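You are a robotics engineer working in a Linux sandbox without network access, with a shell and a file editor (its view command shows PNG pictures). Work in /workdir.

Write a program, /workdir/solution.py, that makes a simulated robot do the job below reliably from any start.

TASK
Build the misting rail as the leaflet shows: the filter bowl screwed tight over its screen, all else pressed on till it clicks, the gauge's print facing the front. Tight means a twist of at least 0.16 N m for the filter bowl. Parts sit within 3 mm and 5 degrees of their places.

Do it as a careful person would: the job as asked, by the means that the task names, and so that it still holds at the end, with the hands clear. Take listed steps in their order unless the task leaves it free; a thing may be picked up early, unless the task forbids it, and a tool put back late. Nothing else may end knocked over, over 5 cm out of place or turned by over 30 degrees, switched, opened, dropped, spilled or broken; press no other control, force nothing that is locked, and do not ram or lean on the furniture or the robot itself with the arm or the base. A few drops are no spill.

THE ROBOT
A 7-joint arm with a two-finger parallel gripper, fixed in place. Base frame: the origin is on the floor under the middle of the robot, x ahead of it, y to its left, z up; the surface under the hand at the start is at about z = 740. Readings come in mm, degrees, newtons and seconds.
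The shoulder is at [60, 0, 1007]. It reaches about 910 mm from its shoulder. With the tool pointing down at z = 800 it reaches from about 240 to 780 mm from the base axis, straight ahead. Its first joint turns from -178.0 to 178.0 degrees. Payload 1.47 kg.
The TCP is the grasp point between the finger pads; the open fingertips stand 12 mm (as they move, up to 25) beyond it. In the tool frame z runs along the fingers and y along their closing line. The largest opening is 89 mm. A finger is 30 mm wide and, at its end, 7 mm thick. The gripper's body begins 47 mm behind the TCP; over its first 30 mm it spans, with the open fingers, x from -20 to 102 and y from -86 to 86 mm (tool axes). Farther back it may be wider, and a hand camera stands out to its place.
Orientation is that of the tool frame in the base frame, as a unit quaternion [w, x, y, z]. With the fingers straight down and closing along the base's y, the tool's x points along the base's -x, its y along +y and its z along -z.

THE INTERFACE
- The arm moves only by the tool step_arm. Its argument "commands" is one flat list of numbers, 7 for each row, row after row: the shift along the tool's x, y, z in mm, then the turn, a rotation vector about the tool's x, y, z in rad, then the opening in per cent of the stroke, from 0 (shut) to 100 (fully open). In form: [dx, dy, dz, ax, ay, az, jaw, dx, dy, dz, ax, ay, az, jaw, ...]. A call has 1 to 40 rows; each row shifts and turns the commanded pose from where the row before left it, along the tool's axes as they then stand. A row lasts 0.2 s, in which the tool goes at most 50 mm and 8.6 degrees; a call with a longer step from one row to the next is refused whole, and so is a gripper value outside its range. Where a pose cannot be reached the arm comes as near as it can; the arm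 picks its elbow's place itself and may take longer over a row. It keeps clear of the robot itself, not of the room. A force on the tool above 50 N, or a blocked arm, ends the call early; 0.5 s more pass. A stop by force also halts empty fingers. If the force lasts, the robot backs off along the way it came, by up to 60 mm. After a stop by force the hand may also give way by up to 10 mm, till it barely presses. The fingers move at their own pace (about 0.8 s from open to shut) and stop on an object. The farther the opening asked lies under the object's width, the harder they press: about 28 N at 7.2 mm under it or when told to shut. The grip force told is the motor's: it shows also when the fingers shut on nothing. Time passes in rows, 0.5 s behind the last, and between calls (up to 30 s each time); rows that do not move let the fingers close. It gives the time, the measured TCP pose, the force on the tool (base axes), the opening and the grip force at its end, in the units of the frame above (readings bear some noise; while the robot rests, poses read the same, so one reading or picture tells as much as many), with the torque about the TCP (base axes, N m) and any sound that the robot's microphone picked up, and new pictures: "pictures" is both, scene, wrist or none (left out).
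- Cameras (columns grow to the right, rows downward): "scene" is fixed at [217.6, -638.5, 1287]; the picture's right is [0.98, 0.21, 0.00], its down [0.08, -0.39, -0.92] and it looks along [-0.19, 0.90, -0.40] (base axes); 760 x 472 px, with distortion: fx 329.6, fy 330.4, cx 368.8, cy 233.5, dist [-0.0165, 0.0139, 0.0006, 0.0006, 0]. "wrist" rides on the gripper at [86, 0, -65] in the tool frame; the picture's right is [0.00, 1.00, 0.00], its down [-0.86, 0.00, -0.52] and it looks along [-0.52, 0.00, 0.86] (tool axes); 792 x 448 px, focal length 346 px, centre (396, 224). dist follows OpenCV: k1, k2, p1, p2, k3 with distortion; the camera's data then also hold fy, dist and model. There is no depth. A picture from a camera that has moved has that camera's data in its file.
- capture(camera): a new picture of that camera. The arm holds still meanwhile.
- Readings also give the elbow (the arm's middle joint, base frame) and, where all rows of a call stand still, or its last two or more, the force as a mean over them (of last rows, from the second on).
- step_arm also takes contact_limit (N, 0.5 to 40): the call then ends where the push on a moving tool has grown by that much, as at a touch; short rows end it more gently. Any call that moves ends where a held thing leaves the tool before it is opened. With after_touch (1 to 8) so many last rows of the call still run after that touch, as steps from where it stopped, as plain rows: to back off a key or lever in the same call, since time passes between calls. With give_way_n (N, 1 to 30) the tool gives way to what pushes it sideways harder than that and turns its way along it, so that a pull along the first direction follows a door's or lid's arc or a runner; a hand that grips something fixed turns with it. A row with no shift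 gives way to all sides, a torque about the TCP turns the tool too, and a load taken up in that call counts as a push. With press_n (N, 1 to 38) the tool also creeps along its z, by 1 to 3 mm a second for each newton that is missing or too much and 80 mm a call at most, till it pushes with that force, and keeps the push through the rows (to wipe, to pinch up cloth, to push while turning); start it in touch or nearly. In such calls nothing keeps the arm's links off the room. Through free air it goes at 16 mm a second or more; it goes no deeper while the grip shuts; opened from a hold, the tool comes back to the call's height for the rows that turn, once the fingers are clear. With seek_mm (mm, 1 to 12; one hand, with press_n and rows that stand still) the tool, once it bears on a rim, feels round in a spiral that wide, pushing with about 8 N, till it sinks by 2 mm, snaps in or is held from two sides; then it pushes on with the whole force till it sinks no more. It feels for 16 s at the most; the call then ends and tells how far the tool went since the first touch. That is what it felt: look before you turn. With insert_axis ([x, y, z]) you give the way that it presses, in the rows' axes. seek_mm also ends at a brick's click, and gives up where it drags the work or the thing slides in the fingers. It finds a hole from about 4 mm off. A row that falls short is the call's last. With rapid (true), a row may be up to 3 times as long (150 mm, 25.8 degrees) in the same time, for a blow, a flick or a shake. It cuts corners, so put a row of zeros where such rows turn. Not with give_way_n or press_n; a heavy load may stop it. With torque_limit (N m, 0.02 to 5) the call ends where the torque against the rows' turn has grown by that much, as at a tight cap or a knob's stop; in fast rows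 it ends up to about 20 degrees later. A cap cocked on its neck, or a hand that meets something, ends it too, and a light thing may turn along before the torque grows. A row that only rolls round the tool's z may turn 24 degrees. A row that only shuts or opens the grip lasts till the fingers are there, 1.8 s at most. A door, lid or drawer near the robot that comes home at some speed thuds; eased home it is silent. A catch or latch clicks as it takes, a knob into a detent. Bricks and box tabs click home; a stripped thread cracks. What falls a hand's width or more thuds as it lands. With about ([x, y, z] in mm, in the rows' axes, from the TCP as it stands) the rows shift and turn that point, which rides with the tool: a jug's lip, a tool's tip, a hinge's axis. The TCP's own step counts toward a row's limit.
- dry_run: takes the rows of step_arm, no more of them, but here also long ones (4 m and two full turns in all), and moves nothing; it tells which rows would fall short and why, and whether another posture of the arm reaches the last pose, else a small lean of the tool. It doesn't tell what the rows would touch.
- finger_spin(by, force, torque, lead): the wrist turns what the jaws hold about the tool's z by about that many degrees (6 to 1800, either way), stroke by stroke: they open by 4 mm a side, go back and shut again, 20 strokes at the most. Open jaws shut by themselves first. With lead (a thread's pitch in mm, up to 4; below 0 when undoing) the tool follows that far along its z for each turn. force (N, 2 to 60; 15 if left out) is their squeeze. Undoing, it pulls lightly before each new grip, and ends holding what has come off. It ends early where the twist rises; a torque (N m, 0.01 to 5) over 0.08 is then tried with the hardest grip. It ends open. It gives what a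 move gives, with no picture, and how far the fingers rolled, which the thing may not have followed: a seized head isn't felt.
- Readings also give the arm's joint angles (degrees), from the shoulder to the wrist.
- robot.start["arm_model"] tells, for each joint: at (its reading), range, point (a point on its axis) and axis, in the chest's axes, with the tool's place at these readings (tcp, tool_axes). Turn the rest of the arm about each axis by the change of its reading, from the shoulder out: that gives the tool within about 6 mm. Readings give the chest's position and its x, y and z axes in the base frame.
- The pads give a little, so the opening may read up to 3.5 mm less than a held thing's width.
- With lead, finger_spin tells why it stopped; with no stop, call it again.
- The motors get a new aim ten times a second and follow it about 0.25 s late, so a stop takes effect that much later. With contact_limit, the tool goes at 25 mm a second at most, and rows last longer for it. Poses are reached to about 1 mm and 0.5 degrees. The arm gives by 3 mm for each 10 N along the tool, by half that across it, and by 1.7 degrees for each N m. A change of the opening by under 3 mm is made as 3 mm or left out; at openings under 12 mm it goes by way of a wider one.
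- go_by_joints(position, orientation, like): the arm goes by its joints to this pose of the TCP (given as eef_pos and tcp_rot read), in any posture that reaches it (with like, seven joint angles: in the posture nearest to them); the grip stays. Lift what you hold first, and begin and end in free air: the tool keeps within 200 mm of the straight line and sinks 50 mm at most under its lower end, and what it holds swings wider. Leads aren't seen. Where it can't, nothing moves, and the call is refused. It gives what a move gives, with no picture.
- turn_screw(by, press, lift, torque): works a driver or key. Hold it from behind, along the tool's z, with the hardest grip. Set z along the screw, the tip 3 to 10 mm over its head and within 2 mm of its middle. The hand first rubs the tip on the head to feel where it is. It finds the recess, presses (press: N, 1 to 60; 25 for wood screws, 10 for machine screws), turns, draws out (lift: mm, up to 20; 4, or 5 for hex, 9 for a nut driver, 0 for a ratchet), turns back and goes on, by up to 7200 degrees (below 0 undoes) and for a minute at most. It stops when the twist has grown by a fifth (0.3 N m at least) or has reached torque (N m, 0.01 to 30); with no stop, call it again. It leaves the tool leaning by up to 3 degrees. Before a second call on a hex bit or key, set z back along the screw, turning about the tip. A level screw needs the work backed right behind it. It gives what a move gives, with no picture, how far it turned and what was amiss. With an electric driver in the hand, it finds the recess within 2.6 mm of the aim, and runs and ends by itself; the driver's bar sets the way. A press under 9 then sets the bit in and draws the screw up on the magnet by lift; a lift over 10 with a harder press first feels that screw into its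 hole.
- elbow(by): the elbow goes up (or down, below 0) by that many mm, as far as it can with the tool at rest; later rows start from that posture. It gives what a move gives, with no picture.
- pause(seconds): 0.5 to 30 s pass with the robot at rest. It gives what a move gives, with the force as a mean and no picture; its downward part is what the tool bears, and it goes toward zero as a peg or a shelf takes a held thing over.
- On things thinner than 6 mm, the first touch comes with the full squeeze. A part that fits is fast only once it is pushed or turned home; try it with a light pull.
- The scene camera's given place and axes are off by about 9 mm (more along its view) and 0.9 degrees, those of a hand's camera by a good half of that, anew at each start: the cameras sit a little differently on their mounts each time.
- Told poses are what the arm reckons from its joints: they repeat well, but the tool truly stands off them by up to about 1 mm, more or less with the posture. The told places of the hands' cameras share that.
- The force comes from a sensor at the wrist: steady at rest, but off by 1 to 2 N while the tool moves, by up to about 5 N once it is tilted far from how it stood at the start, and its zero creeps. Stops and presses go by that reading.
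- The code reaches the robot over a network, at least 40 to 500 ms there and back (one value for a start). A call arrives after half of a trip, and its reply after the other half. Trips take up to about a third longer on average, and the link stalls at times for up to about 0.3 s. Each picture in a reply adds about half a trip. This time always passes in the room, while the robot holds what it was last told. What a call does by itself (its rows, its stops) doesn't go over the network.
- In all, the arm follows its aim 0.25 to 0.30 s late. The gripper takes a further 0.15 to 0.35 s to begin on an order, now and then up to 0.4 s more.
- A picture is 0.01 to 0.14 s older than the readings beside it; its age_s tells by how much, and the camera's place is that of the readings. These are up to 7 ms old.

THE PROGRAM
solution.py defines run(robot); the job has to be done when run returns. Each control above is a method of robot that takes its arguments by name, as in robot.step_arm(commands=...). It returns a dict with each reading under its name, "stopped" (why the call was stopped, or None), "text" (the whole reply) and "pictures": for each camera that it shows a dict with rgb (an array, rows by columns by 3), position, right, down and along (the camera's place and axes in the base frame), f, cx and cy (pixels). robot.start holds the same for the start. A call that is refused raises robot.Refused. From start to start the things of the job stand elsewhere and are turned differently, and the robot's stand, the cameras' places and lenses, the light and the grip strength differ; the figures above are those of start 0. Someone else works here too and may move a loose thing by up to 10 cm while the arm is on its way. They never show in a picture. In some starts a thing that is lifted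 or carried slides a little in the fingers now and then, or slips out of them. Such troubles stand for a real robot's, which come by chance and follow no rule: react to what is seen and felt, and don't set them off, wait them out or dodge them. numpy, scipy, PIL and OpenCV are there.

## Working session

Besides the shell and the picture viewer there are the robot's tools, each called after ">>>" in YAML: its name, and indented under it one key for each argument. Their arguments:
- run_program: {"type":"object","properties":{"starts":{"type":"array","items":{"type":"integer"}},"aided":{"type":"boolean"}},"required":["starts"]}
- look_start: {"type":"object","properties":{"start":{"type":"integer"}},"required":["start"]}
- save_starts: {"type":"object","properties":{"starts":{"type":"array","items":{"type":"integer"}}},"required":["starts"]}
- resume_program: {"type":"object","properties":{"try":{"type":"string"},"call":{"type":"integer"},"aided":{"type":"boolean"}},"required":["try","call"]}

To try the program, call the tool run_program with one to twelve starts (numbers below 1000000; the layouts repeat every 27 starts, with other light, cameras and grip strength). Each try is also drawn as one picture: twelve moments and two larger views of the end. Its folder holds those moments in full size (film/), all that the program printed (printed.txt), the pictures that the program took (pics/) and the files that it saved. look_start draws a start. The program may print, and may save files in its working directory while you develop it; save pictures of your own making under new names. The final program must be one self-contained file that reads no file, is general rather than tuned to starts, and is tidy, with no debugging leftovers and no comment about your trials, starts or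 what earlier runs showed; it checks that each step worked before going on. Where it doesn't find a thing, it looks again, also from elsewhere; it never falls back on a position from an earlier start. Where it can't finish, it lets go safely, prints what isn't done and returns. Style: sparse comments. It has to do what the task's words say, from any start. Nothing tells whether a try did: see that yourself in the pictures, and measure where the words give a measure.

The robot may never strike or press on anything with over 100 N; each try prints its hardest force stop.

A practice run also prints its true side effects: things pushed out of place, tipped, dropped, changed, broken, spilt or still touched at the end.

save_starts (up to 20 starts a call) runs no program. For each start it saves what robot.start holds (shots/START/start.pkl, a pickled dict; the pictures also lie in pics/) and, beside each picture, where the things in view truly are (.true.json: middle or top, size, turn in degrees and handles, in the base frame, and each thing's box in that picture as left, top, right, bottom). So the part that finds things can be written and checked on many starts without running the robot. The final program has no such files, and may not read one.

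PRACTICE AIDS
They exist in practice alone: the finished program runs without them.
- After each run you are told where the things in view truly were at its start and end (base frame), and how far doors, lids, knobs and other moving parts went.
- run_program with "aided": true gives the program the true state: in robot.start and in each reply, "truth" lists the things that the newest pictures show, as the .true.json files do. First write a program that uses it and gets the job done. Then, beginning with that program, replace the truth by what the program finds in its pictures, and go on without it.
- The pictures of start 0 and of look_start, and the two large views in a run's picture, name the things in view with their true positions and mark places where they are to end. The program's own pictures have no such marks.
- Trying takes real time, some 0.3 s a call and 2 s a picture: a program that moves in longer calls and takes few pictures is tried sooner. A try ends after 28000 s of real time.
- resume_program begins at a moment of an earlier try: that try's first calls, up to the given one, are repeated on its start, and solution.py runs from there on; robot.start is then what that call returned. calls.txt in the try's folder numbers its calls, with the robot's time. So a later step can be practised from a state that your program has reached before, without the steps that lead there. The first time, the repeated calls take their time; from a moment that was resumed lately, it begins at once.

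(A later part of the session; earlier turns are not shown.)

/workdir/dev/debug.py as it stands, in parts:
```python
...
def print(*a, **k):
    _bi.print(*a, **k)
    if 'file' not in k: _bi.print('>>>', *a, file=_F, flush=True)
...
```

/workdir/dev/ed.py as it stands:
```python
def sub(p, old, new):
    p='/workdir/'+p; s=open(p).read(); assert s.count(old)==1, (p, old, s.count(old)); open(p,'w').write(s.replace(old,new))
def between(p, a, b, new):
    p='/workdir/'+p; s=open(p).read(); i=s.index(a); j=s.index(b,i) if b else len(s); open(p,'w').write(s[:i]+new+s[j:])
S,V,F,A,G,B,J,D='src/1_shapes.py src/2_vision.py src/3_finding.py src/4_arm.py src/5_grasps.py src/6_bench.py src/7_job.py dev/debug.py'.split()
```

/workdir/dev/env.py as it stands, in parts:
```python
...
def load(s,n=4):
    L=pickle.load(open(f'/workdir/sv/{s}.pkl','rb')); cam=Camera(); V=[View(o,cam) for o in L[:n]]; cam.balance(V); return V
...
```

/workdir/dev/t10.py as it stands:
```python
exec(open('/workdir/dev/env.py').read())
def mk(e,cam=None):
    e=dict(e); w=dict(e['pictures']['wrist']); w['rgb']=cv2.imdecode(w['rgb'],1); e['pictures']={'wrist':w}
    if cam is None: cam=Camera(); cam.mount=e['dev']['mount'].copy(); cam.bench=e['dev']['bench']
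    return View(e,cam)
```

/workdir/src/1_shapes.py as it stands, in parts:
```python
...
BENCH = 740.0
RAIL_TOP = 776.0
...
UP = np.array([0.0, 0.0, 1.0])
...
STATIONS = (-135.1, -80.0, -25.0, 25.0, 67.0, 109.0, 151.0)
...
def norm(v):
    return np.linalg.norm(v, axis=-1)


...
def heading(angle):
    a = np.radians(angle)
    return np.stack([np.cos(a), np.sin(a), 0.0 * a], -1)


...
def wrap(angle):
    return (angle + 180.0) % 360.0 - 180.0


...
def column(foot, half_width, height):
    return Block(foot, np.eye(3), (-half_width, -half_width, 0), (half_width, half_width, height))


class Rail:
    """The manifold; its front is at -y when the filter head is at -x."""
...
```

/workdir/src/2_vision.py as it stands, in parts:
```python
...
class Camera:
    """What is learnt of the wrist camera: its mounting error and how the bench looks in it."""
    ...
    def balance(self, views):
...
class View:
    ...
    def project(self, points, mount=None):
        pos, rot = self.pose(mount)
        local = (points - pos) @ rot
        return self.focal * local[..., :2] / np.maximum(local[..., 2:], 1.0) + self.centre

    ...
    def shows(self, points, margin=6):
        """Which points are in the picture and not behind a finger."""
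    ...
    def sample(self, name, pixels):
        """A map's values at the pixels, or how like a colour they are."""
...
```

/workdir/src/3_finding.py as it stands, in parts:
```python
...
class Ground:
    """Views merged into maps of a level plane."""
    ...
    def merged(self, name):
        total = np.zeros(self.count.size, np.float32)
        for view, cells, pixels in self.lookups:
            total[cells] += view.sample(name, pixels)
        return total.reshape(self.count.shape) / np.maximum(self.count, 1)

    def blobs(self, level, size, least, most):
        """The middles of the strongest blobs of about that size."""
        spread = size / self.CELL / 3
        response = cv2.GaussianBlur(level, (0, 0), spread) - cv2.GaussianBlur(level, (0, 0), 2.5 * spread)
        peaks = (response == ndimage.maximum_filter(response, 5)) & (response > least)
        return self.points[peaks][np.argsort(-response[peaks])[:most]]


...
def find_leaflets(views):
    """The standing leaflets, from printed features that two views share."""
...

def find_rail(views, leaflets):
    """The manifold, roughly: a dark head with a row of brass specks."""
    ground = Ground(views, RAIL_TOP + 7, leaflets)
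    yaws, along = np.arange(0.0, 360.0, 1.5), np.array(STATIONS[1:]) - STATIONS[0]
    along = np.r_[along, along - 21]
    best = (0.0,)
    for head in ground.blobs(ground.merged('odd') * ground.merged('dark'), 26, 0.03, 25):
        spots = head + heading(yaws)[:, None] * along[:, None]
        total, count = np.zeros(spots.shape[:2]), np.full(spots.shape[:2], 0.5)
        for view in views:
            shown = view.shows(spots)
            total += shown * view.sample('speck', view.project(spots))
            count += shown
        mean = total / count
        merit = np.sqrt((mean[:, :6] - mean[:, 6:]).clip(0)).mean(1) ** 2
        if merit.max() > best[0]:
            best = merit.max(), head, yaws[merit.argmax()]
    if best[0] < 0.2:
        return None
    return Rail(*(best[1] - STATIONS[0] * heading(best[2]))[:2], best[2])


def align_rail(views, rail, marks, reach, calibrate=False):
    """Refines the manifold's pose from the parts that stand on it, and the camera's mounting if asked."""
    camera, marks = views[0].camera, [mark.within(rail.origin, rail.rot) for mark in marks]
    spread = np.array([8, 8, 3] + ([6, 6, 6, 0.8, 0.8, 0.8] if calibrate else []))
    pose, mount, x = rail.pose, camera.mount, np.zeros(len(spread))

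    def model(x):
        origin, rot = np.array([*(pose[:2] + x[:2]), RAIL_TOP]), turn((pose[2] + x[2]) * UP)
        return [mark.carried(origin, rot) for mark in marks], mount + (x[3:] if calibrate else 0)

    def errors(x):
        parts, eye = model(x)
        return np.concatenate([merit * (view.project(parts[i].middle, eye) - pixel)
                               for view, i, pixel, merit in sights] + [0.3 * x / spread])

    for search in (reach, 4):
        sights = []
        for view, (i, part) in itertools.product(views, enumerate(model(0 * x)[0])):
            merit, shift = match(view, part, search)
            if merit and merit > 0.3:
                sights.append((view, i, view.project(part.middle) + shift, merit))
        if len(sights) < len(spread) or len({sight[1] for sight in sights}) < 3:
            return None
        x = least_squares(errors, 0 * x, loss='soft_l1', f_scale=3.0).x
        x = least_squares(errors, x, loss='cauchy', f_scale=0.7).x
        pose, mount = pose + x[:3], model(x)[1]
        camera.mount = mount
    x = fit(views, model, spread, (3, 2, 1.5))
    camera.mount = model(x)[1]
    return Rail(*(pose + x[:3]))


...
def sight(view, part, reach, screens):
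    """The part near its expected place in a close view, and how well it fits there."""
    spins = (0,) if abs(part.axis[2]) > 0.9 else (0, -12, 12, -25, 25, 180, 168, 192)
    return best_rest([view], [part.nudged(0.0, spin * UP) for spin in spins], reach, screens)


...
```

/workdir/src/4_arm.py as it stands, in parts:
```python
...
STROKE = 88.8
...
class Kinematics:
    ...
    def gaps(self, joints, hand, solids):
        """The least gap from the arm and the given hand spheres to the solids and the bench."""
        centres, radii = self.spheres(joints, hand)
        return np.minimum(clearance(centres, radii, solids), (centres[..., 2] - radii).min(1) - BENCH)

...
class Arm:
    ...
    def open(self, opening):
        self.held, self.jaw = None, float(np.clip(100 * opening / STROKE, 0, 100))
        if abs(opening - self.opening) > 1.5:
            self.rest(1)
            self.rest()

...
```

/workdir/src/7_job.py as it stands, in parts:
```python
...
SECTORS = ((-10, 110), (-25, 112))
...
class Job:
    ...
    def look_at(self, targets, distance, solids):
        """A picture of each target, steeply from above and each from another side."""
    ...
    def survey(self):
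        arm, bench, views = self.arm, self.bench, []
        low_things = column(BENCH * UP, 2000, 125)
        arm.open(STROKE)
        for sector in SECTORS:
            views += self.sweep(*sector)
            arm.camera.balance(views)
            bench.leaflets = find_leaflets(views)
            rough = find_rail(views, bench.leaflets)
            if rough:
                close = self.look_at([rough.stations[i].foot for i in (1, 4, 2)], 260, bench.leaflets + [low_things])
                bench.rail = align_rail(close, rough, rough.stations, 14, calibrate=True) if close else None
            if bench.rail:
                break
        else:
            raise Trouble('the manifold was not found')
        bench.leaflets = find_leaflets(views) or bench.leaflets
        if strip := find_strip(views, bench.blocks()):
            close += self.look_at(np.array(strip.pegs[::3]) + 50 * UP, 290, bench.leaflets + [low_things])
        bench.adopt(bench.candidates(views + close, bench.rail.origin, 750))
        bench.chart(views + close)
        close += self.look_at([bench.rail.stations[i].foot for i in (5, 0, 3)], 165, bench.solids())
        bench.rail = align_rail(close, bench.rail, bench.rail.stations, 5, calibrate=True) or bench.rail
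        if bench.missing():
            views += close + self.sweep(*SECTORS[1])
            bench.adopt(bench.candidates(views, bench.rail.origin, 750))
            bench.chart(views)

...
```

View /workdir/pics/m.png

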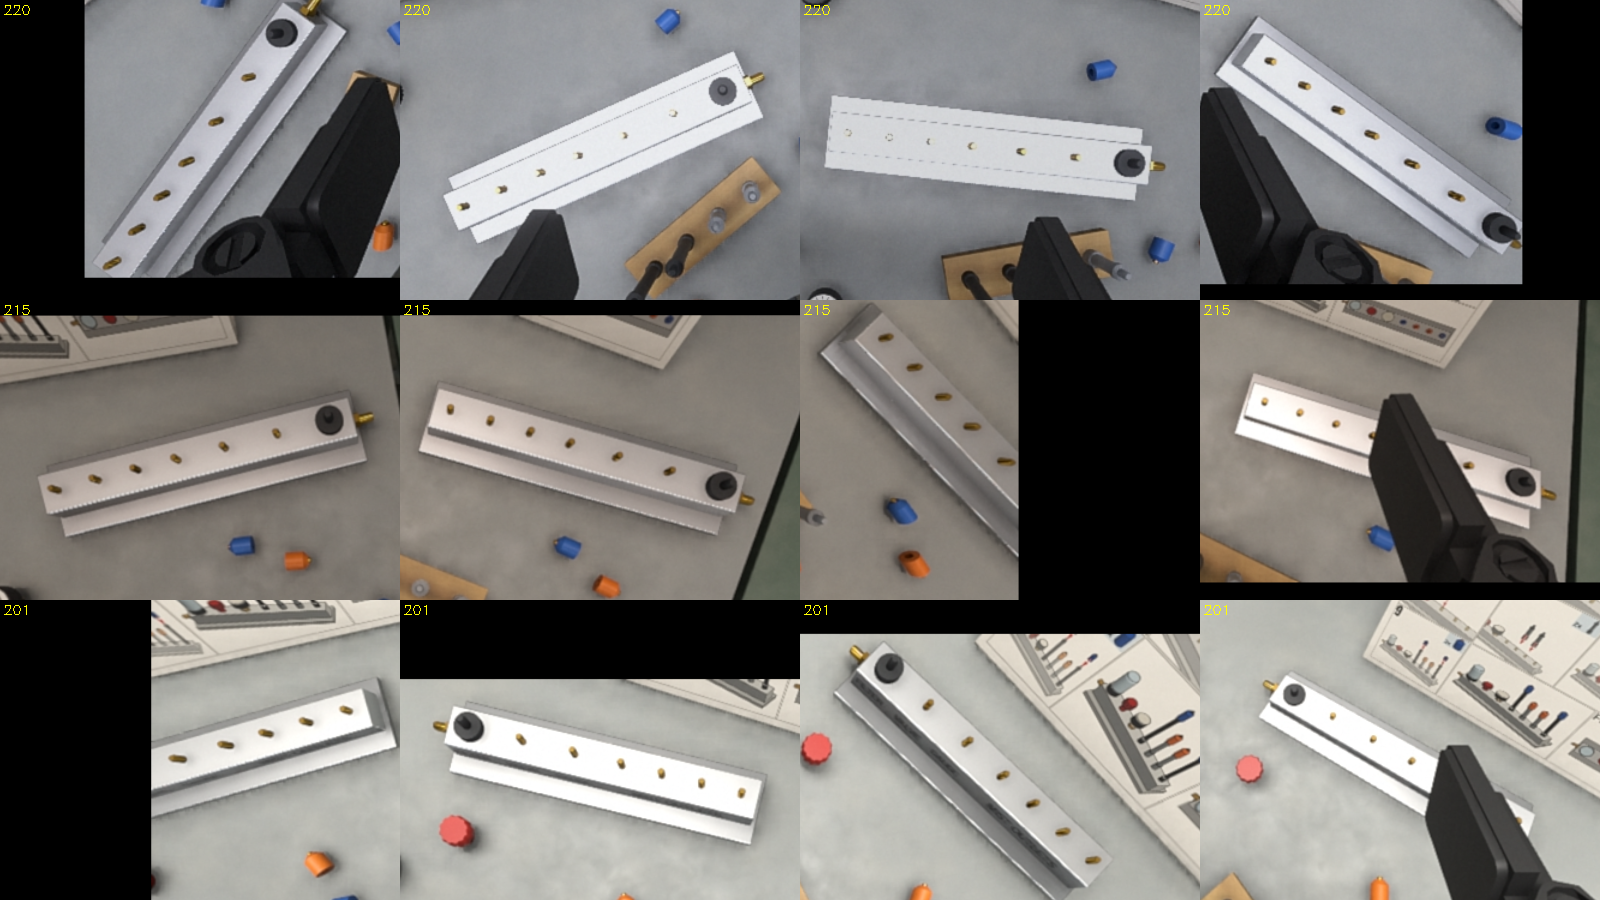

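```bash
cd /workdir && cat > /tmp/fr.py <<'EOF'
exec(open('/workdir/dev/t10.py').read())
def votes_of(views, leaflets):
    yaws, along = np.arange(0.0, 360.0, 1.5), np.array(STATIONS[1:]) - STATIONS[0]
    votes = []
    for view in views:
        ground = Ground([view], RAIL_TOP + 7, leaflets)
        for rank,head in enumerate(ground.blobs(ground.merged('odd') * ground.merged('dark'), 26, 0.02, 40)):
            spots = head + heading(yaws)[:, None] * np.r_[along, along - 21][:, None]
            specks = view.shows(spots) * view.sample('speck', view.project(spots))
            merit = np.sqrt((specks[:, :6] - specks[:, 6:]).clip(0)).mean(1) ** 2
            yaw=yaws[np.argmax(ndimage.gaussian_filter1d(merit,0.7,mode='wrap'))]
            votes.append((merit.max(), *(head - STATIONS[0] * heading(yaw))[:2], yaw, rank))
    return np.array(votes)
out={}
for f in sorted(glob.glob('/tmp/sv_*.pkl'))[int(sys.argv[1])::2]:
    s=int(f[8:-4]); E,pose=pickle.load(open(f,'rb')); cam=Camera(); V=[mk(e,cam) for e in E]; cam.balance(V)
    lf=find_leaflets(V); t=time.time(); v=votes_of(V,lf); t=time.time()-t; v0=votes_of(V,[])
    out[s]=(v,v0,pose,t)
pickle.dump(out,open(f'/tmp/frv{sys.argv[1]}.pkl','wb'))
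EOF
(python3 /tmp/fr.py 0 &  python3 /tmp/fr.py 1 ; wait); cat > /tmp/a.py <<'EOF'
exec(open('/workdir/dev/env.py').read())
O={}; [O.update(pickle.load(open(f'/tmp/frv{i}.pkl','rb'))) for i in (0,1)]
for s in sorted(O):
    v1,v0,pose,t=O[s]; line=f'{s} {t:.1f}s'
    for v in (v1,v0):
        near=(norm(v[:,None,1:3]-v[:,1:3])<20)&(abs(wrap(v[:,None,3]-v[:,3]))<5)
        sup=near@v[:,0]**2
        ok=(norm(v[:,1:3]-pose[:2])<28)&(abs(wrap(v[:,3]-pose[2]))<7)
        b=np.argmax(sup); w=near[b]*v[:,0]**2; w/=w.sum(); p=w@v[:,1:3]; y=v[b,3]+w@wrap(v[:,3]-v[b,3])
        line+=f" | true {sup[ok].max(initial=0):.2f} false {sup[~ok].max():.2f} err {norm(p-pose[:2]):.0f} {wrap(y-pose[2]):.1f} rank {v[ok&(v[:,0]>.4),4].astype(int)}"
    print(line)
EOF
python3 /tmp/a.py
```

```text
0 2.7s | true 2.16 false 0.52 err 8 -0.1 rank [ 1 22] | true 2.16 false 0.24 err 8 -0.1 rank [ 1 23]
1 3.1s | true 3.07 false 0.50 err 7 -0.7 rank [0 0 0 0] | true 3.07 false 0.50 err 7 -0.7 rank [0 0 0 0]
2 3.2s | true 2.28 false 0.24 err 7 -0.1 rank [0 0 3 7] | true 2.28 false 0.18 err 7 -0.1 rank [ 0  0  4 17]
3 3.5s | true 2.20 false 0.10 err 5 -0.1 rank [1 0 0] | true 2.20 false 0.17 err 5 -0.1 rank [1 0 0]
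4 3.3s | true 1.78 false 0.29 err 2 -0.1 rank [0 8 0] | true 1.78 false 0.29 err 2 -0.1 rank [0 8 0]
5 3.4s | true 4.33 false 0.40 err 7 0.5 rank [1 0 0 1 2] | true 4.33 false 0.44 err 7 0.5 rank [1 0 0 1 2]
6 3.0s | true 3.16 false 0.43 err 5 0.0 rank [1 0 3] | true 3.16 false 0.45 err 5 0.0 rank [1 0 3]
7 3.4s | true 2.54 false 0.27 err 3 0.6 rank [0 0 1] | true 2.54 false 0.27 err 3 0.6 rank [0 0 1]
8 1.8s | true 2.93 false 0.09 err 4 0.7 rank [0 0 1 0] | true 2.93 false 0.30 err 4 0.7 rank [0 0 1 0]
9 3.7s | true 2.49 false 0.23 err 5 -0.4 rank [0 0 0] | true 2.49 false 0.25 err 5 -0.4 rank [0 0 0]
10 3.5s | true 5.26 false 0.78 err 3 -0.3 rank [ 1  2 10  2  1  1] | true 5.26 false 0.78 err 3 -0.3 rank [ 1  2 10  2  1  1]
11 3.0s | true 3.57 false 0.65 err 5 -0.1 rank [0 0 0 0] | true 3.57 false 0.65 err 5 -0.1 rank [0 0 0 0]
12 2.9s | true 3.36 false 0.53 err 3 0.7 rank [0 0 1 1] | true 3.36 false 0.53 err 3 0.7 rank [0 0 1 1]
13 2.9s | true 3.19 false 0.33 err 5 -0.1 rank [0 1 3] | true 3.19 false 0.33 err 5 -0.1 rank [0 1 3]
14 3.1s | true 3.62 false 0.23 err 8 -1.3 rank [ 0  1  0  2 12] | true 3.62 false 0.42 err 8 -1.3 rank [ 0  1  0  2 29]
15 3.8s | true 2.63 false 0.20 err 6 0.1 rank [1 0 0] | true 2.63 false 0.20 err 6 0.1 rank [1 0 0]
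16 3.1s | true 3.43 false 0.20 err 9 -0.1 rank [1 0 0 9] | true 3.43 false 0.20 err 9 -0.1 rank [ 1  0  0 10]
17 2.7s | true 3.85 false 0.20 err 3 1.2 rank [0 0 0 1] | true 3.85 false 0.20 err 3 1.2 rank [0 0 0 1]
18 2.8s | true 3.04 false 0.20 err 8 0.2 rank [0 0 9] | true 3.04 false 0.20 err 8 0.2 rank [0 0 9]
19 2.3s | true 1.00 false 0.29 err 10 -0.5 rank [0] | true 1.00 false 0.29 err 10 -0.5 rank [0]
20 3.1s | true 3.09 false 0.34 err 2 -0.6 rank [0 1 2] | true 3.09 false 0.33 err 2 -0.6 rank [0 1 2]
22 3.6s | true 2.33 false 0.60 err 6 0.3 rank [2 0 0] | true 2.33 false 0.60 err 6 0.3 rank [2 0 0]
23 3.0s | true 3.07 false 0.48 err 2 -0.9 rank [0 0 2] | true 3.07 false 0.48 err 2 -0.9 rank [0 0 2]
24 3.7s | true 3.48 false 0.57 err 1 0.4 rank [0 0 0 0] | true 3.48 false 0.57 err 1 0.4 rank [0 0 0 0]
25 2.9s | true 3.88 false 0.65 err 4 0.7 rank [1 0 0 0 0 0] | true 3.88 false 0.65 err 4 0.7 rank [1 0 0 0 0 0]
26 2.8s | true 3.01 false 0.39 err 4 0.3 rank [1 0 0] | true 3.01 false 0.39 err 4 0.3 rank [1 0 0]
35 2.7s | true 1.70 false 0.14 err 6 -0.4 rank [0 3 1] | true 1.70 false 0.15 err 6 -0.4 rank [0 3 1]
100 2.9s | true 1.00 false 0.66 err 2 -0.7 rank [0] | true 1.00 false 0.66 err 2 -0.7 rank [0]
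101 3.6s | true 3.11 false 0.55 err 9 0.9 rank [0 0 3] | true 3.11 false 0.55 err 9 0.9 rank [0 0 3]
102 3.2s | true 3.06 false 0.43 err 3 -0.5 rank [1 0 1 1] | true 3.06 false 0.43 err 3 -0.5 rank [1 0 1 1]
103 3.6s | true 2.90 false 0.31 err 7 0.2 rank [ 1 13  0  1] | true 2.90 false 0.31 err 7 0.2 rank [ 1 13  0  1]
104 2.8s | true 3.07 false 0.32 err 7 -1.1 rank [1 2 5] | true 3.07 false 0.32 err 7 -1.1 rank [1 2 5]
105 2.7s | true 3.48 false 0.51 err 7 -0.2 rank [ 0  0  0 35  6] | true 3.48 false 0.51 err 7 -0.2 rank [ 0  0  0 36  6]
200 3.8s | true 3.07 false 0.21 err 9 1.2 rank [0 0 2 2] | true 3.07 false 0.22 err 9 1.2 rank [0 0 2 2]
201 3.1s | true 0.63 false 0.43 err 5 -0.7 rank [4] | true 0.63 false 0.43 err 5 -0.7 rank [4]
202 3.6s | true 0.52 false 0.19 err 8 -0.6 rank [] | true 0.52 false 0.40 err 8 -0.6 rank []
203 3.9s | true 2.90 false 0.54 err 2 -0.3 rank [0 3 0 3 4] | true 2.90 false 0.37 err 2 -0.3 rank [0 3 0 3 4]
204 4.0s | true 2.77 false 0.37 err 4 0.7 rank [1 0 1] | true 2.77 false 0.25 err 4 0.7 rank [1 0 1]
205 3.1s | true 3.30 false 0.28 err 1 -0.8 rank [0 0 0 6] | true 3.30 false 0.35 err 1 -0.8 rank [0 0 0 6]
206 3.0s | true 3.98 false 0.16 err 5 0.9 rank [0 0 0 0] | true 3.98 false 0.18 err 5 0.9 rank [0 0 0 1]
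207 3.8s | true 3.01 false 0.17 err 1 -0.5 rank [0 0 8] | true 3.01 false 0.28 err 1 -0.5 rank [0 0 8]
208 3.4s | true 0.76 false 0.40 err 2 1.0 rank [0] | true 0.76 false 0.40 err 2 1.0 rank [0]
209 3.5s | true 3.10 false 0.35 err 6 0.1 rank [0 0 3] | true 3.10 false 0.35 err 6 0.1 rank [0 0 3]
210 3.2s | true 3.08 false 0.54 err 12 -0.2 rank [1 0 1 2] | true 3.08 false 0.54 err 12 -0.2 rank [1 0 1 2]
211 3.6s | true 2.42 false 0.84 err 10 -0.1 rank [3 6 0 0 1] | true 2.42 false 0.84 err 10 -0.1 rank [3 6 0 0 1]
212 3.7s | true 3.07 false 0.30 err 2 -0.1 rank [0 0 2] | true 3.07 false 0.47 err 2 -0.1 rank [0 0 2]
213 3.7s | true 3.48 false 0.57 err 3 0.2 rank [0 1 0 5] | true 3.48 false 0.57 err 3 0.2 rank [0 1 0 6]
214 3.6s | true 2.69 false 0.56 err 4 -0.9 rank [12  0  0  0  0] | true 2.69 false 0.56 err 4 -0.9 rank [14  0  0  0  0]
215 3.3s | true 1.36 false 0.48 err 8 0.7 rank [1 4] | true 1.36 false 0.48 err 8 0.7 rank [1 4]
216 3.7s | true 2.20 false 0.31 err 2 0.4 rank [ 0 10 12] | true 2.20 false 0.19 err 2 0.4 rank [ 0 10 17]
217 3.5s | true 3.04 false 0.48 err 6 -0.6 rank [0 0 0 0] | true 3.04 false 0.48 err 6 -0.6 rank [0 0 0 0]
218 3.5s | true 2.66 false 0.14 err 1 -0.6 rank [0 0 0 0 0] | true 2.66 false 0.14 err 1 -0.6 rank [0 0 0 0 0]
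219 2.6s | true 2.29 false 0.25 err 7 -0.6 rank [1 0 0] | true 2.29 false 0.25 err 7 -0.6 rank [1 0 0]
220 3.8s | true 1.02 false 0.17 err 4 -0.3 rank [ 0 23  0  3] | true 1.02 false 0.14 err 4 -0.3 rank [ 0 24  0  4]
221 3.4s | true 4.48 false 0.59 err 8 0.6 rank [1 0 0 1 1] | true 4.48 false 0.59 err 8 0.6 rank [1 0 0 1 1]
222 3.6s | true 2.93 false 0.27 err 3 0.3 rank [1 1 2] | true 2.93 false 0.22 err 3 0.3 rank [1 1 2]
223 3.1s | true 2.54 false 0.50 err 2 -0.2 rank [0 0 1] | true 2.54 false 0.50 err 2 -0.2 rank [0 0 1]
224 2.6s | true 1.30 false 0.11 err 12 -0.4 rank [0 0] | true 1.30 false 0.63 err 12 -0.4 rank [0 0]
225 4.1s | true 2.47 false 0.20 err 5 -0.1 rank [1 0 0] | true 2.47 false 0.36 err 5 -0.1 rank [1 0 0]
235 3.8s | true 0.91 false 0.48 err 9 -0.7 rank [0] | true 0.91 false 0.48 err 9 -0.7 rank [0]
```

```bash
cd /workdir && cat > /tmp/fr.py <<'EOF'
exec(open('/workdir/dev/t10.py').read())
def votes_of(views, leaflets, jit):
    yaws, along = np.arange(0.0, 360.0, 1.5), np.array(STATIONS[1:]) - STATIONS[0]
    row = heading(yaws)[:, None] * np.r_[along, along - 21][:, None]
    slack = np.array([[0,0,0],*(jit*heading(np.arange(0.,360,60)))])
    votes = []
    for view in views:
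        ground = Ground([view], RAIL_TOP + 7, leaflets); sp=ground.merged('speck')
        for rank,head in enumerate(ground.blobs(ground.merged('odd') * ground.merged('dark'), 26, 0.02, 30)):
            spots = head + slack[:,None,None] + row
            at=np.clip(np.rint((spots[...,:2]+ground.REACH)/ground.CELL),0,len(sp)-1).astype(int)
            specks = sp[at[...,0],at[...,1]]
            merit = (np.sqrt((specks[..., :6] - specks[..., 6:]).clip(0)).mean(-1) ** 2)
            i,j=np.unravel_index(merit.argmax(),merit.shape)
            votes.append((merit.max(), *(head+slack[i] - STATIONS[0] * heading(yaws[j]))[:2], yaws[j], rank))
    return np.array(votes)
out={}
for f in sorted(glob.glob('/tmp/sv_*.pkl'))[int(sys.argv[1])::2]:
    s=int(f[8:-4]); E,pose=pickle.load(open(f,'rb')); cam=Camera(); V=[mk(e,cam) for e in E]; cam.balance(V)
    lf=find_leaflets(V); t=time.time(); v=votes_of(V,lf,4); t=time.time()-t; v0=votes_of(V,lf,7)
    out[s]=(v,v0,pose,t)
pickle.dump(out,open(f'/tmp/frv{sys.argv[1]}.pkl','wb'))
EOF
(python3 /tmp/fr.py 0 &  python3 /tmp/fr.py 1 ; wait); python3 /tmp/a.py | awk '{ if ($5<2.6 || $7>0.9) print }'
```

```text
0 3.7s | true 2.16 false 0.19 err 8 -0.2 rank [ 1 22] | true 2.15 false 0.21 err 8 -0.2 rank [ 1 22]
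4 3.0s | true 1.88 false 0.34 err 2 -0.1 rank [0 8 0] | true 2.78 false 0.26 err 5 0.1 rank [0 8 0 2]
7 2.9s | true 2.54 false 0.55 err 5 -0.9 rank [0 0 1] | true 2.54 false 0.71 err 5 -0.9 rank [0 0 1]
9 3.2s | true 2.49 false 0.39 err 5 -0.4 rank [0 0 0] | true 2.49 false 0.48 err 5 -0.4 rank [0 0 0]
19 3.0s | true 2.00 false 0.46 err 10 -2.0 rank [ 0 16] | true 2.00 false 0.96 err 8 -1.3 rank [ 0 16]
22 3.5s | true 2.33 false 0.62 err 4 -1.3 rank [2 0 0] | true 2.56 false 0.39 err 4 -0.6 rank [2 5 0 0]
35 2.9s | true 1.97 false 0.15 err 8 0.1 rank [0 3 1] | true 1.97 false 0.10 err 8 0.2 rank [0 3 1]
100 2.7s | true 1.00 false 0.58 err 2 -0.7 rank [0] | true 1.14 false 0.69 err 3 -1.2 rank [0]
201 3.1s | true 1.84 false 0.29 err 9 -0.7 rank [3 1 4] | true 2.71 false 0.33 err 9 -1.9 rank [3 1 4]
208 2.5s | true 0.95 false 0.58 err 1 -1.4 rank [ 0 19] | true 0.95 false 0.58 err 1 -1.4 rank [ 0 19]
211 2.5s | true 2.41 false 0.54 err 11 -1.5 rank [3 6 0 0 1] | true 2.41 false 0.68 err 11 -1.6 rank [3 6 0 0 1]
216 3.3s | true 2.45 false 0.31 err 3 -0.8 rank [ 0 10 12] | true 2.43 false 0.40 err 3 -0.7 rank [ 0 10 12]
223 4.0s | true 2.54 false 0.87 err 1 -1.1 rank [0 0 1] | true 2.54 false 0.76 err 1 -1.1 rank [0 0 1]
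224 3.2s | true 2.40 false 0.20 err 9 0.3 rank [0 0 1 2] | true 3.45 false 0.32 err 8 0.5 rank [0 0 1 2]
225 3.3s | true 2.47 false 0.48 err 4 -0.7 rank [ 1  0 16  0] | true 2.68 false 0.48 err 3 -0.4 rank [ 1  0 16  0]
235 3.1s | true 0.91 false 1.13 err 427 -93.7 rank [ 0 18] | true 1.11 false 1.14 err 429 -98.3 rank [ 0 18]
```

```bash
cd /workdir && cat > /tmp/fr.py <<'EOF'
exec(open('/workdir/dev/t10.py').read())
def votes_of(views, leaflets):
    ground = Ground(views, RAIL_TOP + 7, leaflets)
    heads = ground.blobs(ground.merged('odd') * ground.merged('dark'), 26, 0.02, 80)
    yaws, along = np.arange(0.0, 360.0, 2.0), np.array(STATIONS[1:]) - STATIONS[0]
    spots = heads[:, None, None] + heading(yaws)[:, None] * np.r_[along, along - 21][:, None]
    res=[]
    for jit in (4,7):
        slack = np.array([(0, 0), *(jit * heading(np.arange(0.0, 360, 60))[:, :2])])
        total, count = 0, 0.5
        for view in views:
            shown, pixels = view.shows(spots), view.project(spots)
            specks = np.array([shown * view.sample('speck', pixels + shift) for shift in slack])
            stand_out = specks[..., :6] - specks[..., 6:]
            total += np.take_along_axis(stand_out, stand_out.sum(-1, keepdims=True).argmax(0)[None], 0)[0]
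            count += shown[..., :6]
        merit = np.sqrt((total / count).clip(0)).mean(-1) ** 2
        j = merit.argmax(1)
        res.append(np.column_stack([merit.max(1), (heads - STATIONS[0] * heading(yaws[j]))[:, :2], yaws[j]]))
    return res
out={}
for f in sorted(glob.glob('/tmp/sv_*.pkl'))[int(sys.argv[1])::2]:
    s=int(f[8:-4]); E,pose=pickle.load(open(f,'rb')); cam=Camera(); V=[mk(e,cam) for e in E]; cam.balance(V)
    lf=find_leaflets(V); t=time.time(); v=votes_of(V,lf); t=time.time()-t
    out[s]=(*v,pose,t)
pickle.dump(out,open(f'/tmp/frv{sys.argv[1]}.pkl','wb'))
EOF
(python3 /tmp/fr.py 0 &  python3 /tmp/fr.py 1 ; wait); cat > /tmp/a.py <<'EOF'
exec(open('/workdir/dev/env.py').read())
O={}; [O.update(pickle.load(open(f'/tmp/frv{i}.pkl','rb'))) for i in (0,1)]
for s in sorted(O):
    v1,v0,pose,t=O[s]; line=f'{s} {t:.1f}s'; gaps=[]
    for v in (v1,v0):
        ok=(norm(v[:,1:3]-pose[:2])<25)&(abs(wrap(v[:,3]-pose[2]))<7); sup=v[:,0]; b=sup.argmax()
        line+=f" | true {sup[ok].max(initial=0):.2f} false {sup[~ok].max():.2f} err {norm(v[b,1:3]-pose[:2]):.0f} {wrap(v[b,3]-pose[2]):.1f}"
        gaps.append(sup[ok].max(initial=0)-sup[~ok].max())
    if min(gaps)<0.38 or norm(v[b,1:3]-pose[:2])>12: print(line)
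EOF
python3 /tmp/a.py
```

```text
1 4.2s | true 0.84 false 0.47 err 6 -1.2 | true 0.84 false 0.50 err 6 -1.2
6 3.9s | true 0.89 false 0.63 err 5 -0.9 | true 0.89 false 0.56 err 5 -0.9
12 2.7s | true 0.90 false 0.51 err 3 1.3 | true 0.91 false 0.54 err 9 -2.7
14 2.7s | true 0.91 false 0.37 err 9 -0.1 | true 0.91 false 0.37 err 14 -2.1
22 3.0s | true 0.92 false 0.36 err 9 0.8 | true 0.92 false 0.59 err 9 0.8
23 2.9s | true 0.90 false 0.60 err 5 -0.9 | true 0.90 false 0.65 err 5 -0.9
24 2.9s | true 0.91 false 0.54 err 1 -0.6 | true 0.91 false 0.52 err 5 -2.6
103 2.3s | true 0.86 false 0.58 err 6 1.1 | true 0.86 false 0.53 err 6 1.1
104 2.9s | true 0.90 false 0.56 err 8 -1.1 | true 0.90 false 0.62 err 8 -1.1
105 2.5s | true 0.90 false 0.52 err 4 -2.3 | true 0.90 false 0.59 err 4 -2.3
200 3.5s | true 0.89 false 0.37 err 14 -0.2 | true 0.89 false 0.41 err 14 -0.2
201 3.4s | true 0.77 false 0.41 err 10 -0.8 | true 0.84 false 0.59 err 10 -0.8
210 3.1s | true 0.87 false 0.47 err 12 -0.2 | true 0.88 false 0.52 err 10 -2.2
211 2.8s | true 0.92 false 0.51 err 8 1.2 | true 0.92 false 0.59 err 8 1.2
213 2.5s | true 0.91 false 0.59 err 5 -0.3 | true 0.91 false 0.56 err 5 -0.3
214 3.9s | true 0.91 false 0.57 err 3 1.0 | true 0.92 false 0.53 err 6 -1.0
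222 3.3s | true 0.81 false 0.51 err 0 -0.8 | true 0.81 false 0.48 err 5 1.2
```

```bash
cd /workdir && cat > /tmp/e.py <<'EOF'
exec(open('/workdir/dev/ed.py').read())
between(F,'def find_rail(','def align_rail(','''def find_rail(views, leaflets):
    """The manifold, roughly: a dark head with a row of brass specks."""
    ground = Ground(views, RAIL_TOP + 7, leaflets)
    heads = ground.blobs(ground.merged('odd') * ground.merged('dark'), 26, 0.02, 80)
    yaws, along = np.arange(0.0, 360.0, 1.5), np.array(STATIONS[1:]) - STATIONS[0]
    spots = heads[:, None, None] + heading(yaws)[:, None] * np.r_[along, along - 21][:, None]
    # Till the camera's mounting is known, each picture may be off by some pixels.
    shifts = [(np.zeros(2), 1.0)] + [(4 * way[:2], 0.85) for way in heading(np.arange(0.0, 360.0, 60.0))]
    total, count = np.zeros((len(heads), len(yaws), 6)), 0.5
    for view in views:
        shown, pixels = view.shows(spots), view.project(spots)
        specks = np.array([weight * shown * view.sample('speck', pixels + shift) for shift, weight in shifts])
        rows = specks[..., :6] - specks[..., 6:]
        total += np.take_along_axis(rows, rows.sum(-1, keepdims=True).argmax(0)[None], 0)[0]
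        count += shown[..., :6]
    merit = np.sqrt((total / count).clip(0)).mean(-1) ** 2
    if merit.max(initial=0) < 0.2:
        return None
    head, yaw = np.unravel_index(merit.argmax(), merit.shape)
    return Rail(*(heads[head] - STATIONS[0] * heading(yaws[yaw]))[:2], yaws[yaw])


''')
sub(F,'''    pose, mount, x = rail.pose, camera.mount, np.zeros(len(spread))
''','''    pose, mount, before, x = rail.pose, camera.mount, camera.mount, np.zeros(len(spread))
''')
sub(F,'''len({sight[1] for sight in sights}) < 3:
            return None
''','''len({sight[1] for sight in sights}) < 3:
            camera.mount = before
            return None
''')
sub(J,'''        arm, bench, views = self.arm, self.bench, []
        low_things = column(BENCH * UP, 2000, 125)
        arm.open(STROKE)
        for sector in SECTORS:
''','''        arm, bench, views, close = self.arm, self.bench, [], []
        low_things = column(BENCH * UP, 2000, 125)
        arm.open(STROKE)
        for sector, stations in zip(SECTORS, ((1, 4, 2), (3, 0, 5))):
''')
sub(J,'''            rough = find_rail(views, bench.leaflets)
            if rough:
                close = self.look_at([rough.stations[i].foot for i in (1, 4, 2)], 260, bench.leaflets + [low_things])
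                bench.rail = align_rail(close, rough, rough.stations, 14, calibrate=True) if close else None
''','''            if rough := find_rail(views, bench.leaflets):
                close += self.look_at([rough.stations[i].foot for i in stations], 260, bench.leaflets + [low_things])
                bench.rail = align_rail(close, rough, rough.stations, 17, calibrate=True) if close else None
''')
EOF
python3 /tmp/e.py; cat > /tmp/fr.py <<'EOF'
exec(open('/workdir/dev/t10.py').read())
import os
for f in sorted(glob.glob('/tmp/sv_*.pkl'))[int(sys.argv[1])::2]:
    s=int(f[8:-4]); E,pose=pickle.load(open(f,'rb')); cam=Camera(); V=[mk(e,cam) for e in E]; cam.balance(V)
    lf=find_leaflets(V); t=time.time(); r=find_rail(V,lf); t=time.time()-t
    line=f"{s} {t:.1f}s err {norm(r.pose[:2]-pose[:2]):.0f} {wrap(r.pose[2]-pose[2]):.1f}"
    for d in sorted(glob.glob(f'/workdir/runs/*_start{s}/L.pkl'))[::-1]:
        L=pickle.load(open(d,'rb'))
        if len(L)>16 and 'survey' in L[13]['dev']['who'] and 'look_at' in L[13]['dev']['who'] and 'sweep' in L[12]['dev']['who']:
            C=[mk(e,cam) for e in L[13:16]]; a=align_rail(C,r,r.stations,17,calibrate=True)
            line+=f" -> {a and np.r_[a.pose[:2]-pose[:2],wrap(a.pose[2]-pose[2])].round(1)} dm {(cam.mount-L[-1]['dev']['mount']).round(1)}"; break
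    print(line,flush=True)
EOF
(python3 /tmp/fr.py 0 > /tmp/fr0.txt &  python3 /tmp/fr.py 1 > /tmp/fr1.txt; wait); cat /tmp/fr0.txt /tmp/fr1.txt | sort -n
```

```text
0 3.1s err 9 -0.9 -> [ 0.1 -0.1 -0. ] dm [ 0.2  0.  -0.2 -0.  -0.  -0.2]
1 3.1s err 6 -0.7 -> [ 0. -0.  0.] dm [ 0.4 -0.6  0.1 -0.1 -0.1  0. ]
2 2.5s err 8 -0.1 -> [-0.  0. -0.] dm [ 1.4 -2.4 -0.3 -0.5 -0.3 -0.2]
3 2.5s err 2 0.8 -> [-0.  0.  0.] dm [-0. -0. -0. -0.  0.  0.]
4 3.6s err 2 -1.1 -> [-0. -0.  0.] dm [ 0.5  1.2  0.3  0.3 -0.1 -0. ]
5 2.3s err 5 0.1 -> [-0.  0.  0.] dm [-0.6  0.1  0.   0.   0.1  0. ]
6 2.8s err 7 0.1 -> [-0.  0. -0.] dm [ 0.1  0.6 -0.4  0.1 -0.  -0.1]
7 2.9s err 5 -0.3 -> [-0. -0.  0.] dm [ 0.5 -2.2  0.2 -0.5 -0.1  0. ]
8 2.9s err 3 0.6 -> [-0.  0.  0.] dm [ 0.1  1.2 -0.1  0.2 -0.   0.1]
9 2.3s err 7 -0.4 -> [-0.  0.  0.] dm [-0.2 -0.1 -0.6 -0.   0.  -0.1]
10 3.0s err 5 0.9 -> [ 0. -0.  0.] dm [-0.4 -0.9 -0.  -0.2  0.1 -0.1]
11 2.8s err 6 -0.2 -> [-0.  0.  0.] dm [-0.4  0.2 -0.   0.   0.1 -0. ]
12 2.1s err 5 -0.7 -> [ 0.  0. -0.] dm [-0.   0.2  0.1  0.1 -0.  -0.1]
13 2.6s err 1 -0.0 -> [0. 0. 0.] dm [-0.2 -1.9 -0.1 -0.4  0.  -0.2]
14 2.2s err 10 -0.6 -> [ 0. -0.  0.] dm [-0.3 -0.  -0.2 -0.   0.   0. ]
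15 2.9s err 8 -0.9 -> [ 0.  0. -0.] dm [-0.2 -0.6 -0.3 -0.1  0.   0. ]
16 2.4s err 6 -0.1 -> [-0. -0. -0.] dm [-1.5  0.2 -0.7  0.   0.3 -0.3]
17 2.0s err 4 1.2 -> [ 0.  0. -0.] dm [ 0.5  0.  -0.  -0.  -0.1  0.3]
18 1.9s err 7 -0.3 -> [ 0. -0. -0.] dm [ 0.9 -4.5 -0.5 -0.7 -0.1  0.3]
19 2.8s err 8 -0.5 -> [-0.  0.  0.] dm [ 0.1  0.4 -0.5  0.  -0.   0.1]
20 2.9s err 2 -0.6 -> [0. 0. 0.] dm [-1.1  0.5 -0.3  0.1  0.2 -0.2]
22 2.1s err 5 -1.2 -> [-0. -0.  0.] dm [-0.2 -0.1 -0.3 -0.1  0.  -0.3]
23 2.5s err 4 -1.4 -> [ 0. -0.  0.] dm [ 0.3 -0.5 -0.2 -0.1 -0.1 -0.1]
24 3.1s err 2 -1.1 -> [ 0. -0. -0.] dm [ 0.2 -0.4 -0.5 -0.1 -0.  -0.3]
25 2.4s err 4 0.7 -> [ 0.  0. -0.] dm [ 0.4 -0.1 -0.4 -0.  -0.1  0.2]
26 2.6s err 1 -0.7 -> [ 0. -0. -0.] dm [ 0.8  0.1 -0.2 -0.  -0.2  0.2]
35 2.3s err 5 -0.6 -> [-0. -0.  0.] dm [ 0.5  0.1 -0.2 -0.  -0.1  0.3]
100 3.2s err 2 -0.7 -> [ 0. -0. -0.] dm [ 0.4  0.1 -0.1  0.  -0.1 -0.2]
101 2.0s err 10 0.9 -> [ 0. -0.  0.] dm [-0.   0.5 -0.1  0.1  0.  -0.2]
102 2.5s err 2 -0.1 -> [-0.  0. -0.] dm [-0.4  0.5 -0.3  0.1  0.1 -0.2]
103 2.4s err 7 0.6 -> [-0.  0.  0.] dm [-0.2 -0.7 -0.1 -0.1  0.  -0. ]
104 2.7s err 6 -0.1 -> [0. 0. 0.] dm [-0.6 -1.  -0.2 -0.2  0.1 -0.3]
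105 2.2s err 7 -0.8 -> [ 0. -0.  0.] dm [-0.4  0.6  0.2  0.1  0.1  0. ]
200 3.1s err 14 -0.2 -> [-0. -0.  0.] dm [ 0.1 -0.8 -0.1 -0.2 -0.  -0.1]
201 2.2s err 10 -0.8 -> [-0.  0. -0.] dm [-0.2  1.3 -0.5  0.2  0.  -0.2]
202 2.3s err 3 1.6 -> [-0. -0.  0.] dm [-0.2 -1.  -0.2 -0.2  0.1 -0.2]
203 2.1s err 1 -0.7 -> [0. 0. 0.] dm [ 0.1 -0.3 -0.1 -0.1 -0.  -0.1]
204 2.5s err 6 0.7 -> [-0.  0.  0.] dm [ 0.2  0.2  0.   0.  -0.   0. ]
205 1.7s err 3 0.1 -> [ 0. -0. -0.] dm [-0.2 -0.6  0.1 -0.1  0.  -0.1]
206 2.5s err 5 0.9 -> [ 0. -0.  0.] dm [-0.5 -0.3 -0.3 -0.1  0.1  0.1]
207 2.0s err 1 -0.5 -> [-0.  0. -0.] dm [-0.3 -0.7 -0.3 -0.1  0.1 -0.1]
208 2.6s err 2 1.0 -> [-0. -0.  0.] dm [ 0.2 -0.2 -0.1 -0.1 -0.1  0.1]
209 2.1s err 4 -0.4 -> [-0.  0. -0.] dm [ 0.4  0.5 -0.2  0.1 -0.1 -0.1]
210 2.7s err 12 -0.2 -> [-0.  0. -0.] dm [-0.6  0.1 -0.3 -0.   0.1 -0.2]
211 2.0s err 8 0.7 -> [-0. -0. -0.] dm [-0.5 -0.9  0.2 -0.2  0.1  0.2]
212 2.1s err 2 -1.6 -> [-0.  0.  0.] dm [-0.2  0.1 -0.4 -0.   0.  -0.3]
213 2.5s err 6 -0.8 -> [ 0.  0. -0.] dm [ 0.2 -0.5 -0.2 -0.1 -0.   0. ]
214 2.6s err 6 -1.0 -> [ 0.  0. -0.] dm [ 0.3  0.1 -0.5  0.  -0.1  0. ]
215 2.3s err 8 0.7 -> [ 0. -0.  0.] dm [ 0.1  0.9 -0.2  0.1 -0.   0.1]
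216 2.5s err 5 -1.1 -> [0. 0. 0.] dm [ 0.2  0.3 -0.6 -0.  -0.  -0.3]
217 2.1s err 7 0.6 -> [-0. -0. -0.] dm [-0.7 -0.4 -0.2 -0.1  0.1 -0. ]
218 2.6s err 3 0.2 -> [-0.  0.  0.] dm [ 0.7 -0.2 -0.1 -0.  -0.1  0.2]
219 2.5s err 4 -0.7 -> [-0.  0.  0.] dm [ 0.2 -0.4  0.2 -0.1 -0.  -0. ]
220 2.2s err 2 1.0
221 2.4s err 3 -1.3 -> [ 0.  0. -0.] dm [-0.2  0.4  0.3  0.1  0.   0.2]
222 2.3s err 3 0.2 -> [-0.  0. -0.] dm [ 0.   0.3 -0.4  0.1 -0.  -0.1]
223 2.2s err 3 -0.2 -> [ 0.  0. -0.] dm [ 0.4 -0.8 -0.1 -0.2 -0.1  0.3]
224 2.1s err 9 -0.8 -> [-0. -0. -0.] dm [ 0.3 -0.8 -0.2 -0.2 -0.1  0.1]
225 3.8s err 8 -0.1 -> [ 0. -0. -0.] dm [ 0.3  0.4 -0.4  0.  -0.   0.2]
235 2.8s err 9 -0.7 -> [-0. -0.  0.] dm [-0.3  0.3 -0.1  0.1  0.   0.1]
```

```bash
cd /workdir && grep -n "valve" runs/047_start219/log.txt | head -30; python3 dev/lv.py 047_start219 c 22 23 24 28 29 30 31 32 2>&1 | tail -3
```

```text
26:[271] plan (valve wheel@[ 83.6 533.7 740. ] valve wheel@[271.1 619.7 776. ] ()) -> (hold(0,w32,c1.3) . . None)  
27:[279] sight  -> (0.27 valve wheel@[ 83.9 533.8 740. ]) #24 
28:>>> Setback: the valve wheel is not where it was seen.
29:[314] examine (valve wheel@[ 83.7 533.9 740. ] 0.66) -> (0.57 valve wheel@[ 83.7 533.7 740. ]) #30 3s
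31:[314] plan (valve wheel@[ 83.7 533.7 740. ] valve wheel@[271.1 619.7 776. ] ()) -> (hold(0,w32,c1.3) . . None)  
32:[325] sight  -> (0.26 valve wheel@[ 83.8 533.8 740. ]) #31 
33:>>> Setback: the valve wheel is not where it was seen.
34:[361] examine (valve wheel@[ 83.5 533.9 740. ] 0.60) -> (0.54 valve wheel@[ 83.9 533.7 740. ]) #37 3s
36:[361] plan (valve wheel@[ 83.9 533.7 740. ] valve wheel@[271.1 619.7 776. ] ()) -> (hold(0,w32,c1.3) . . None)  
37:[371] sight  -> (0.29 valve wheel@[ 83.6 533.8 740. ]) #38 
46:[402]   LANDED valve wheel lean -0 err x 0.1 y 0.1 z -0.3
```

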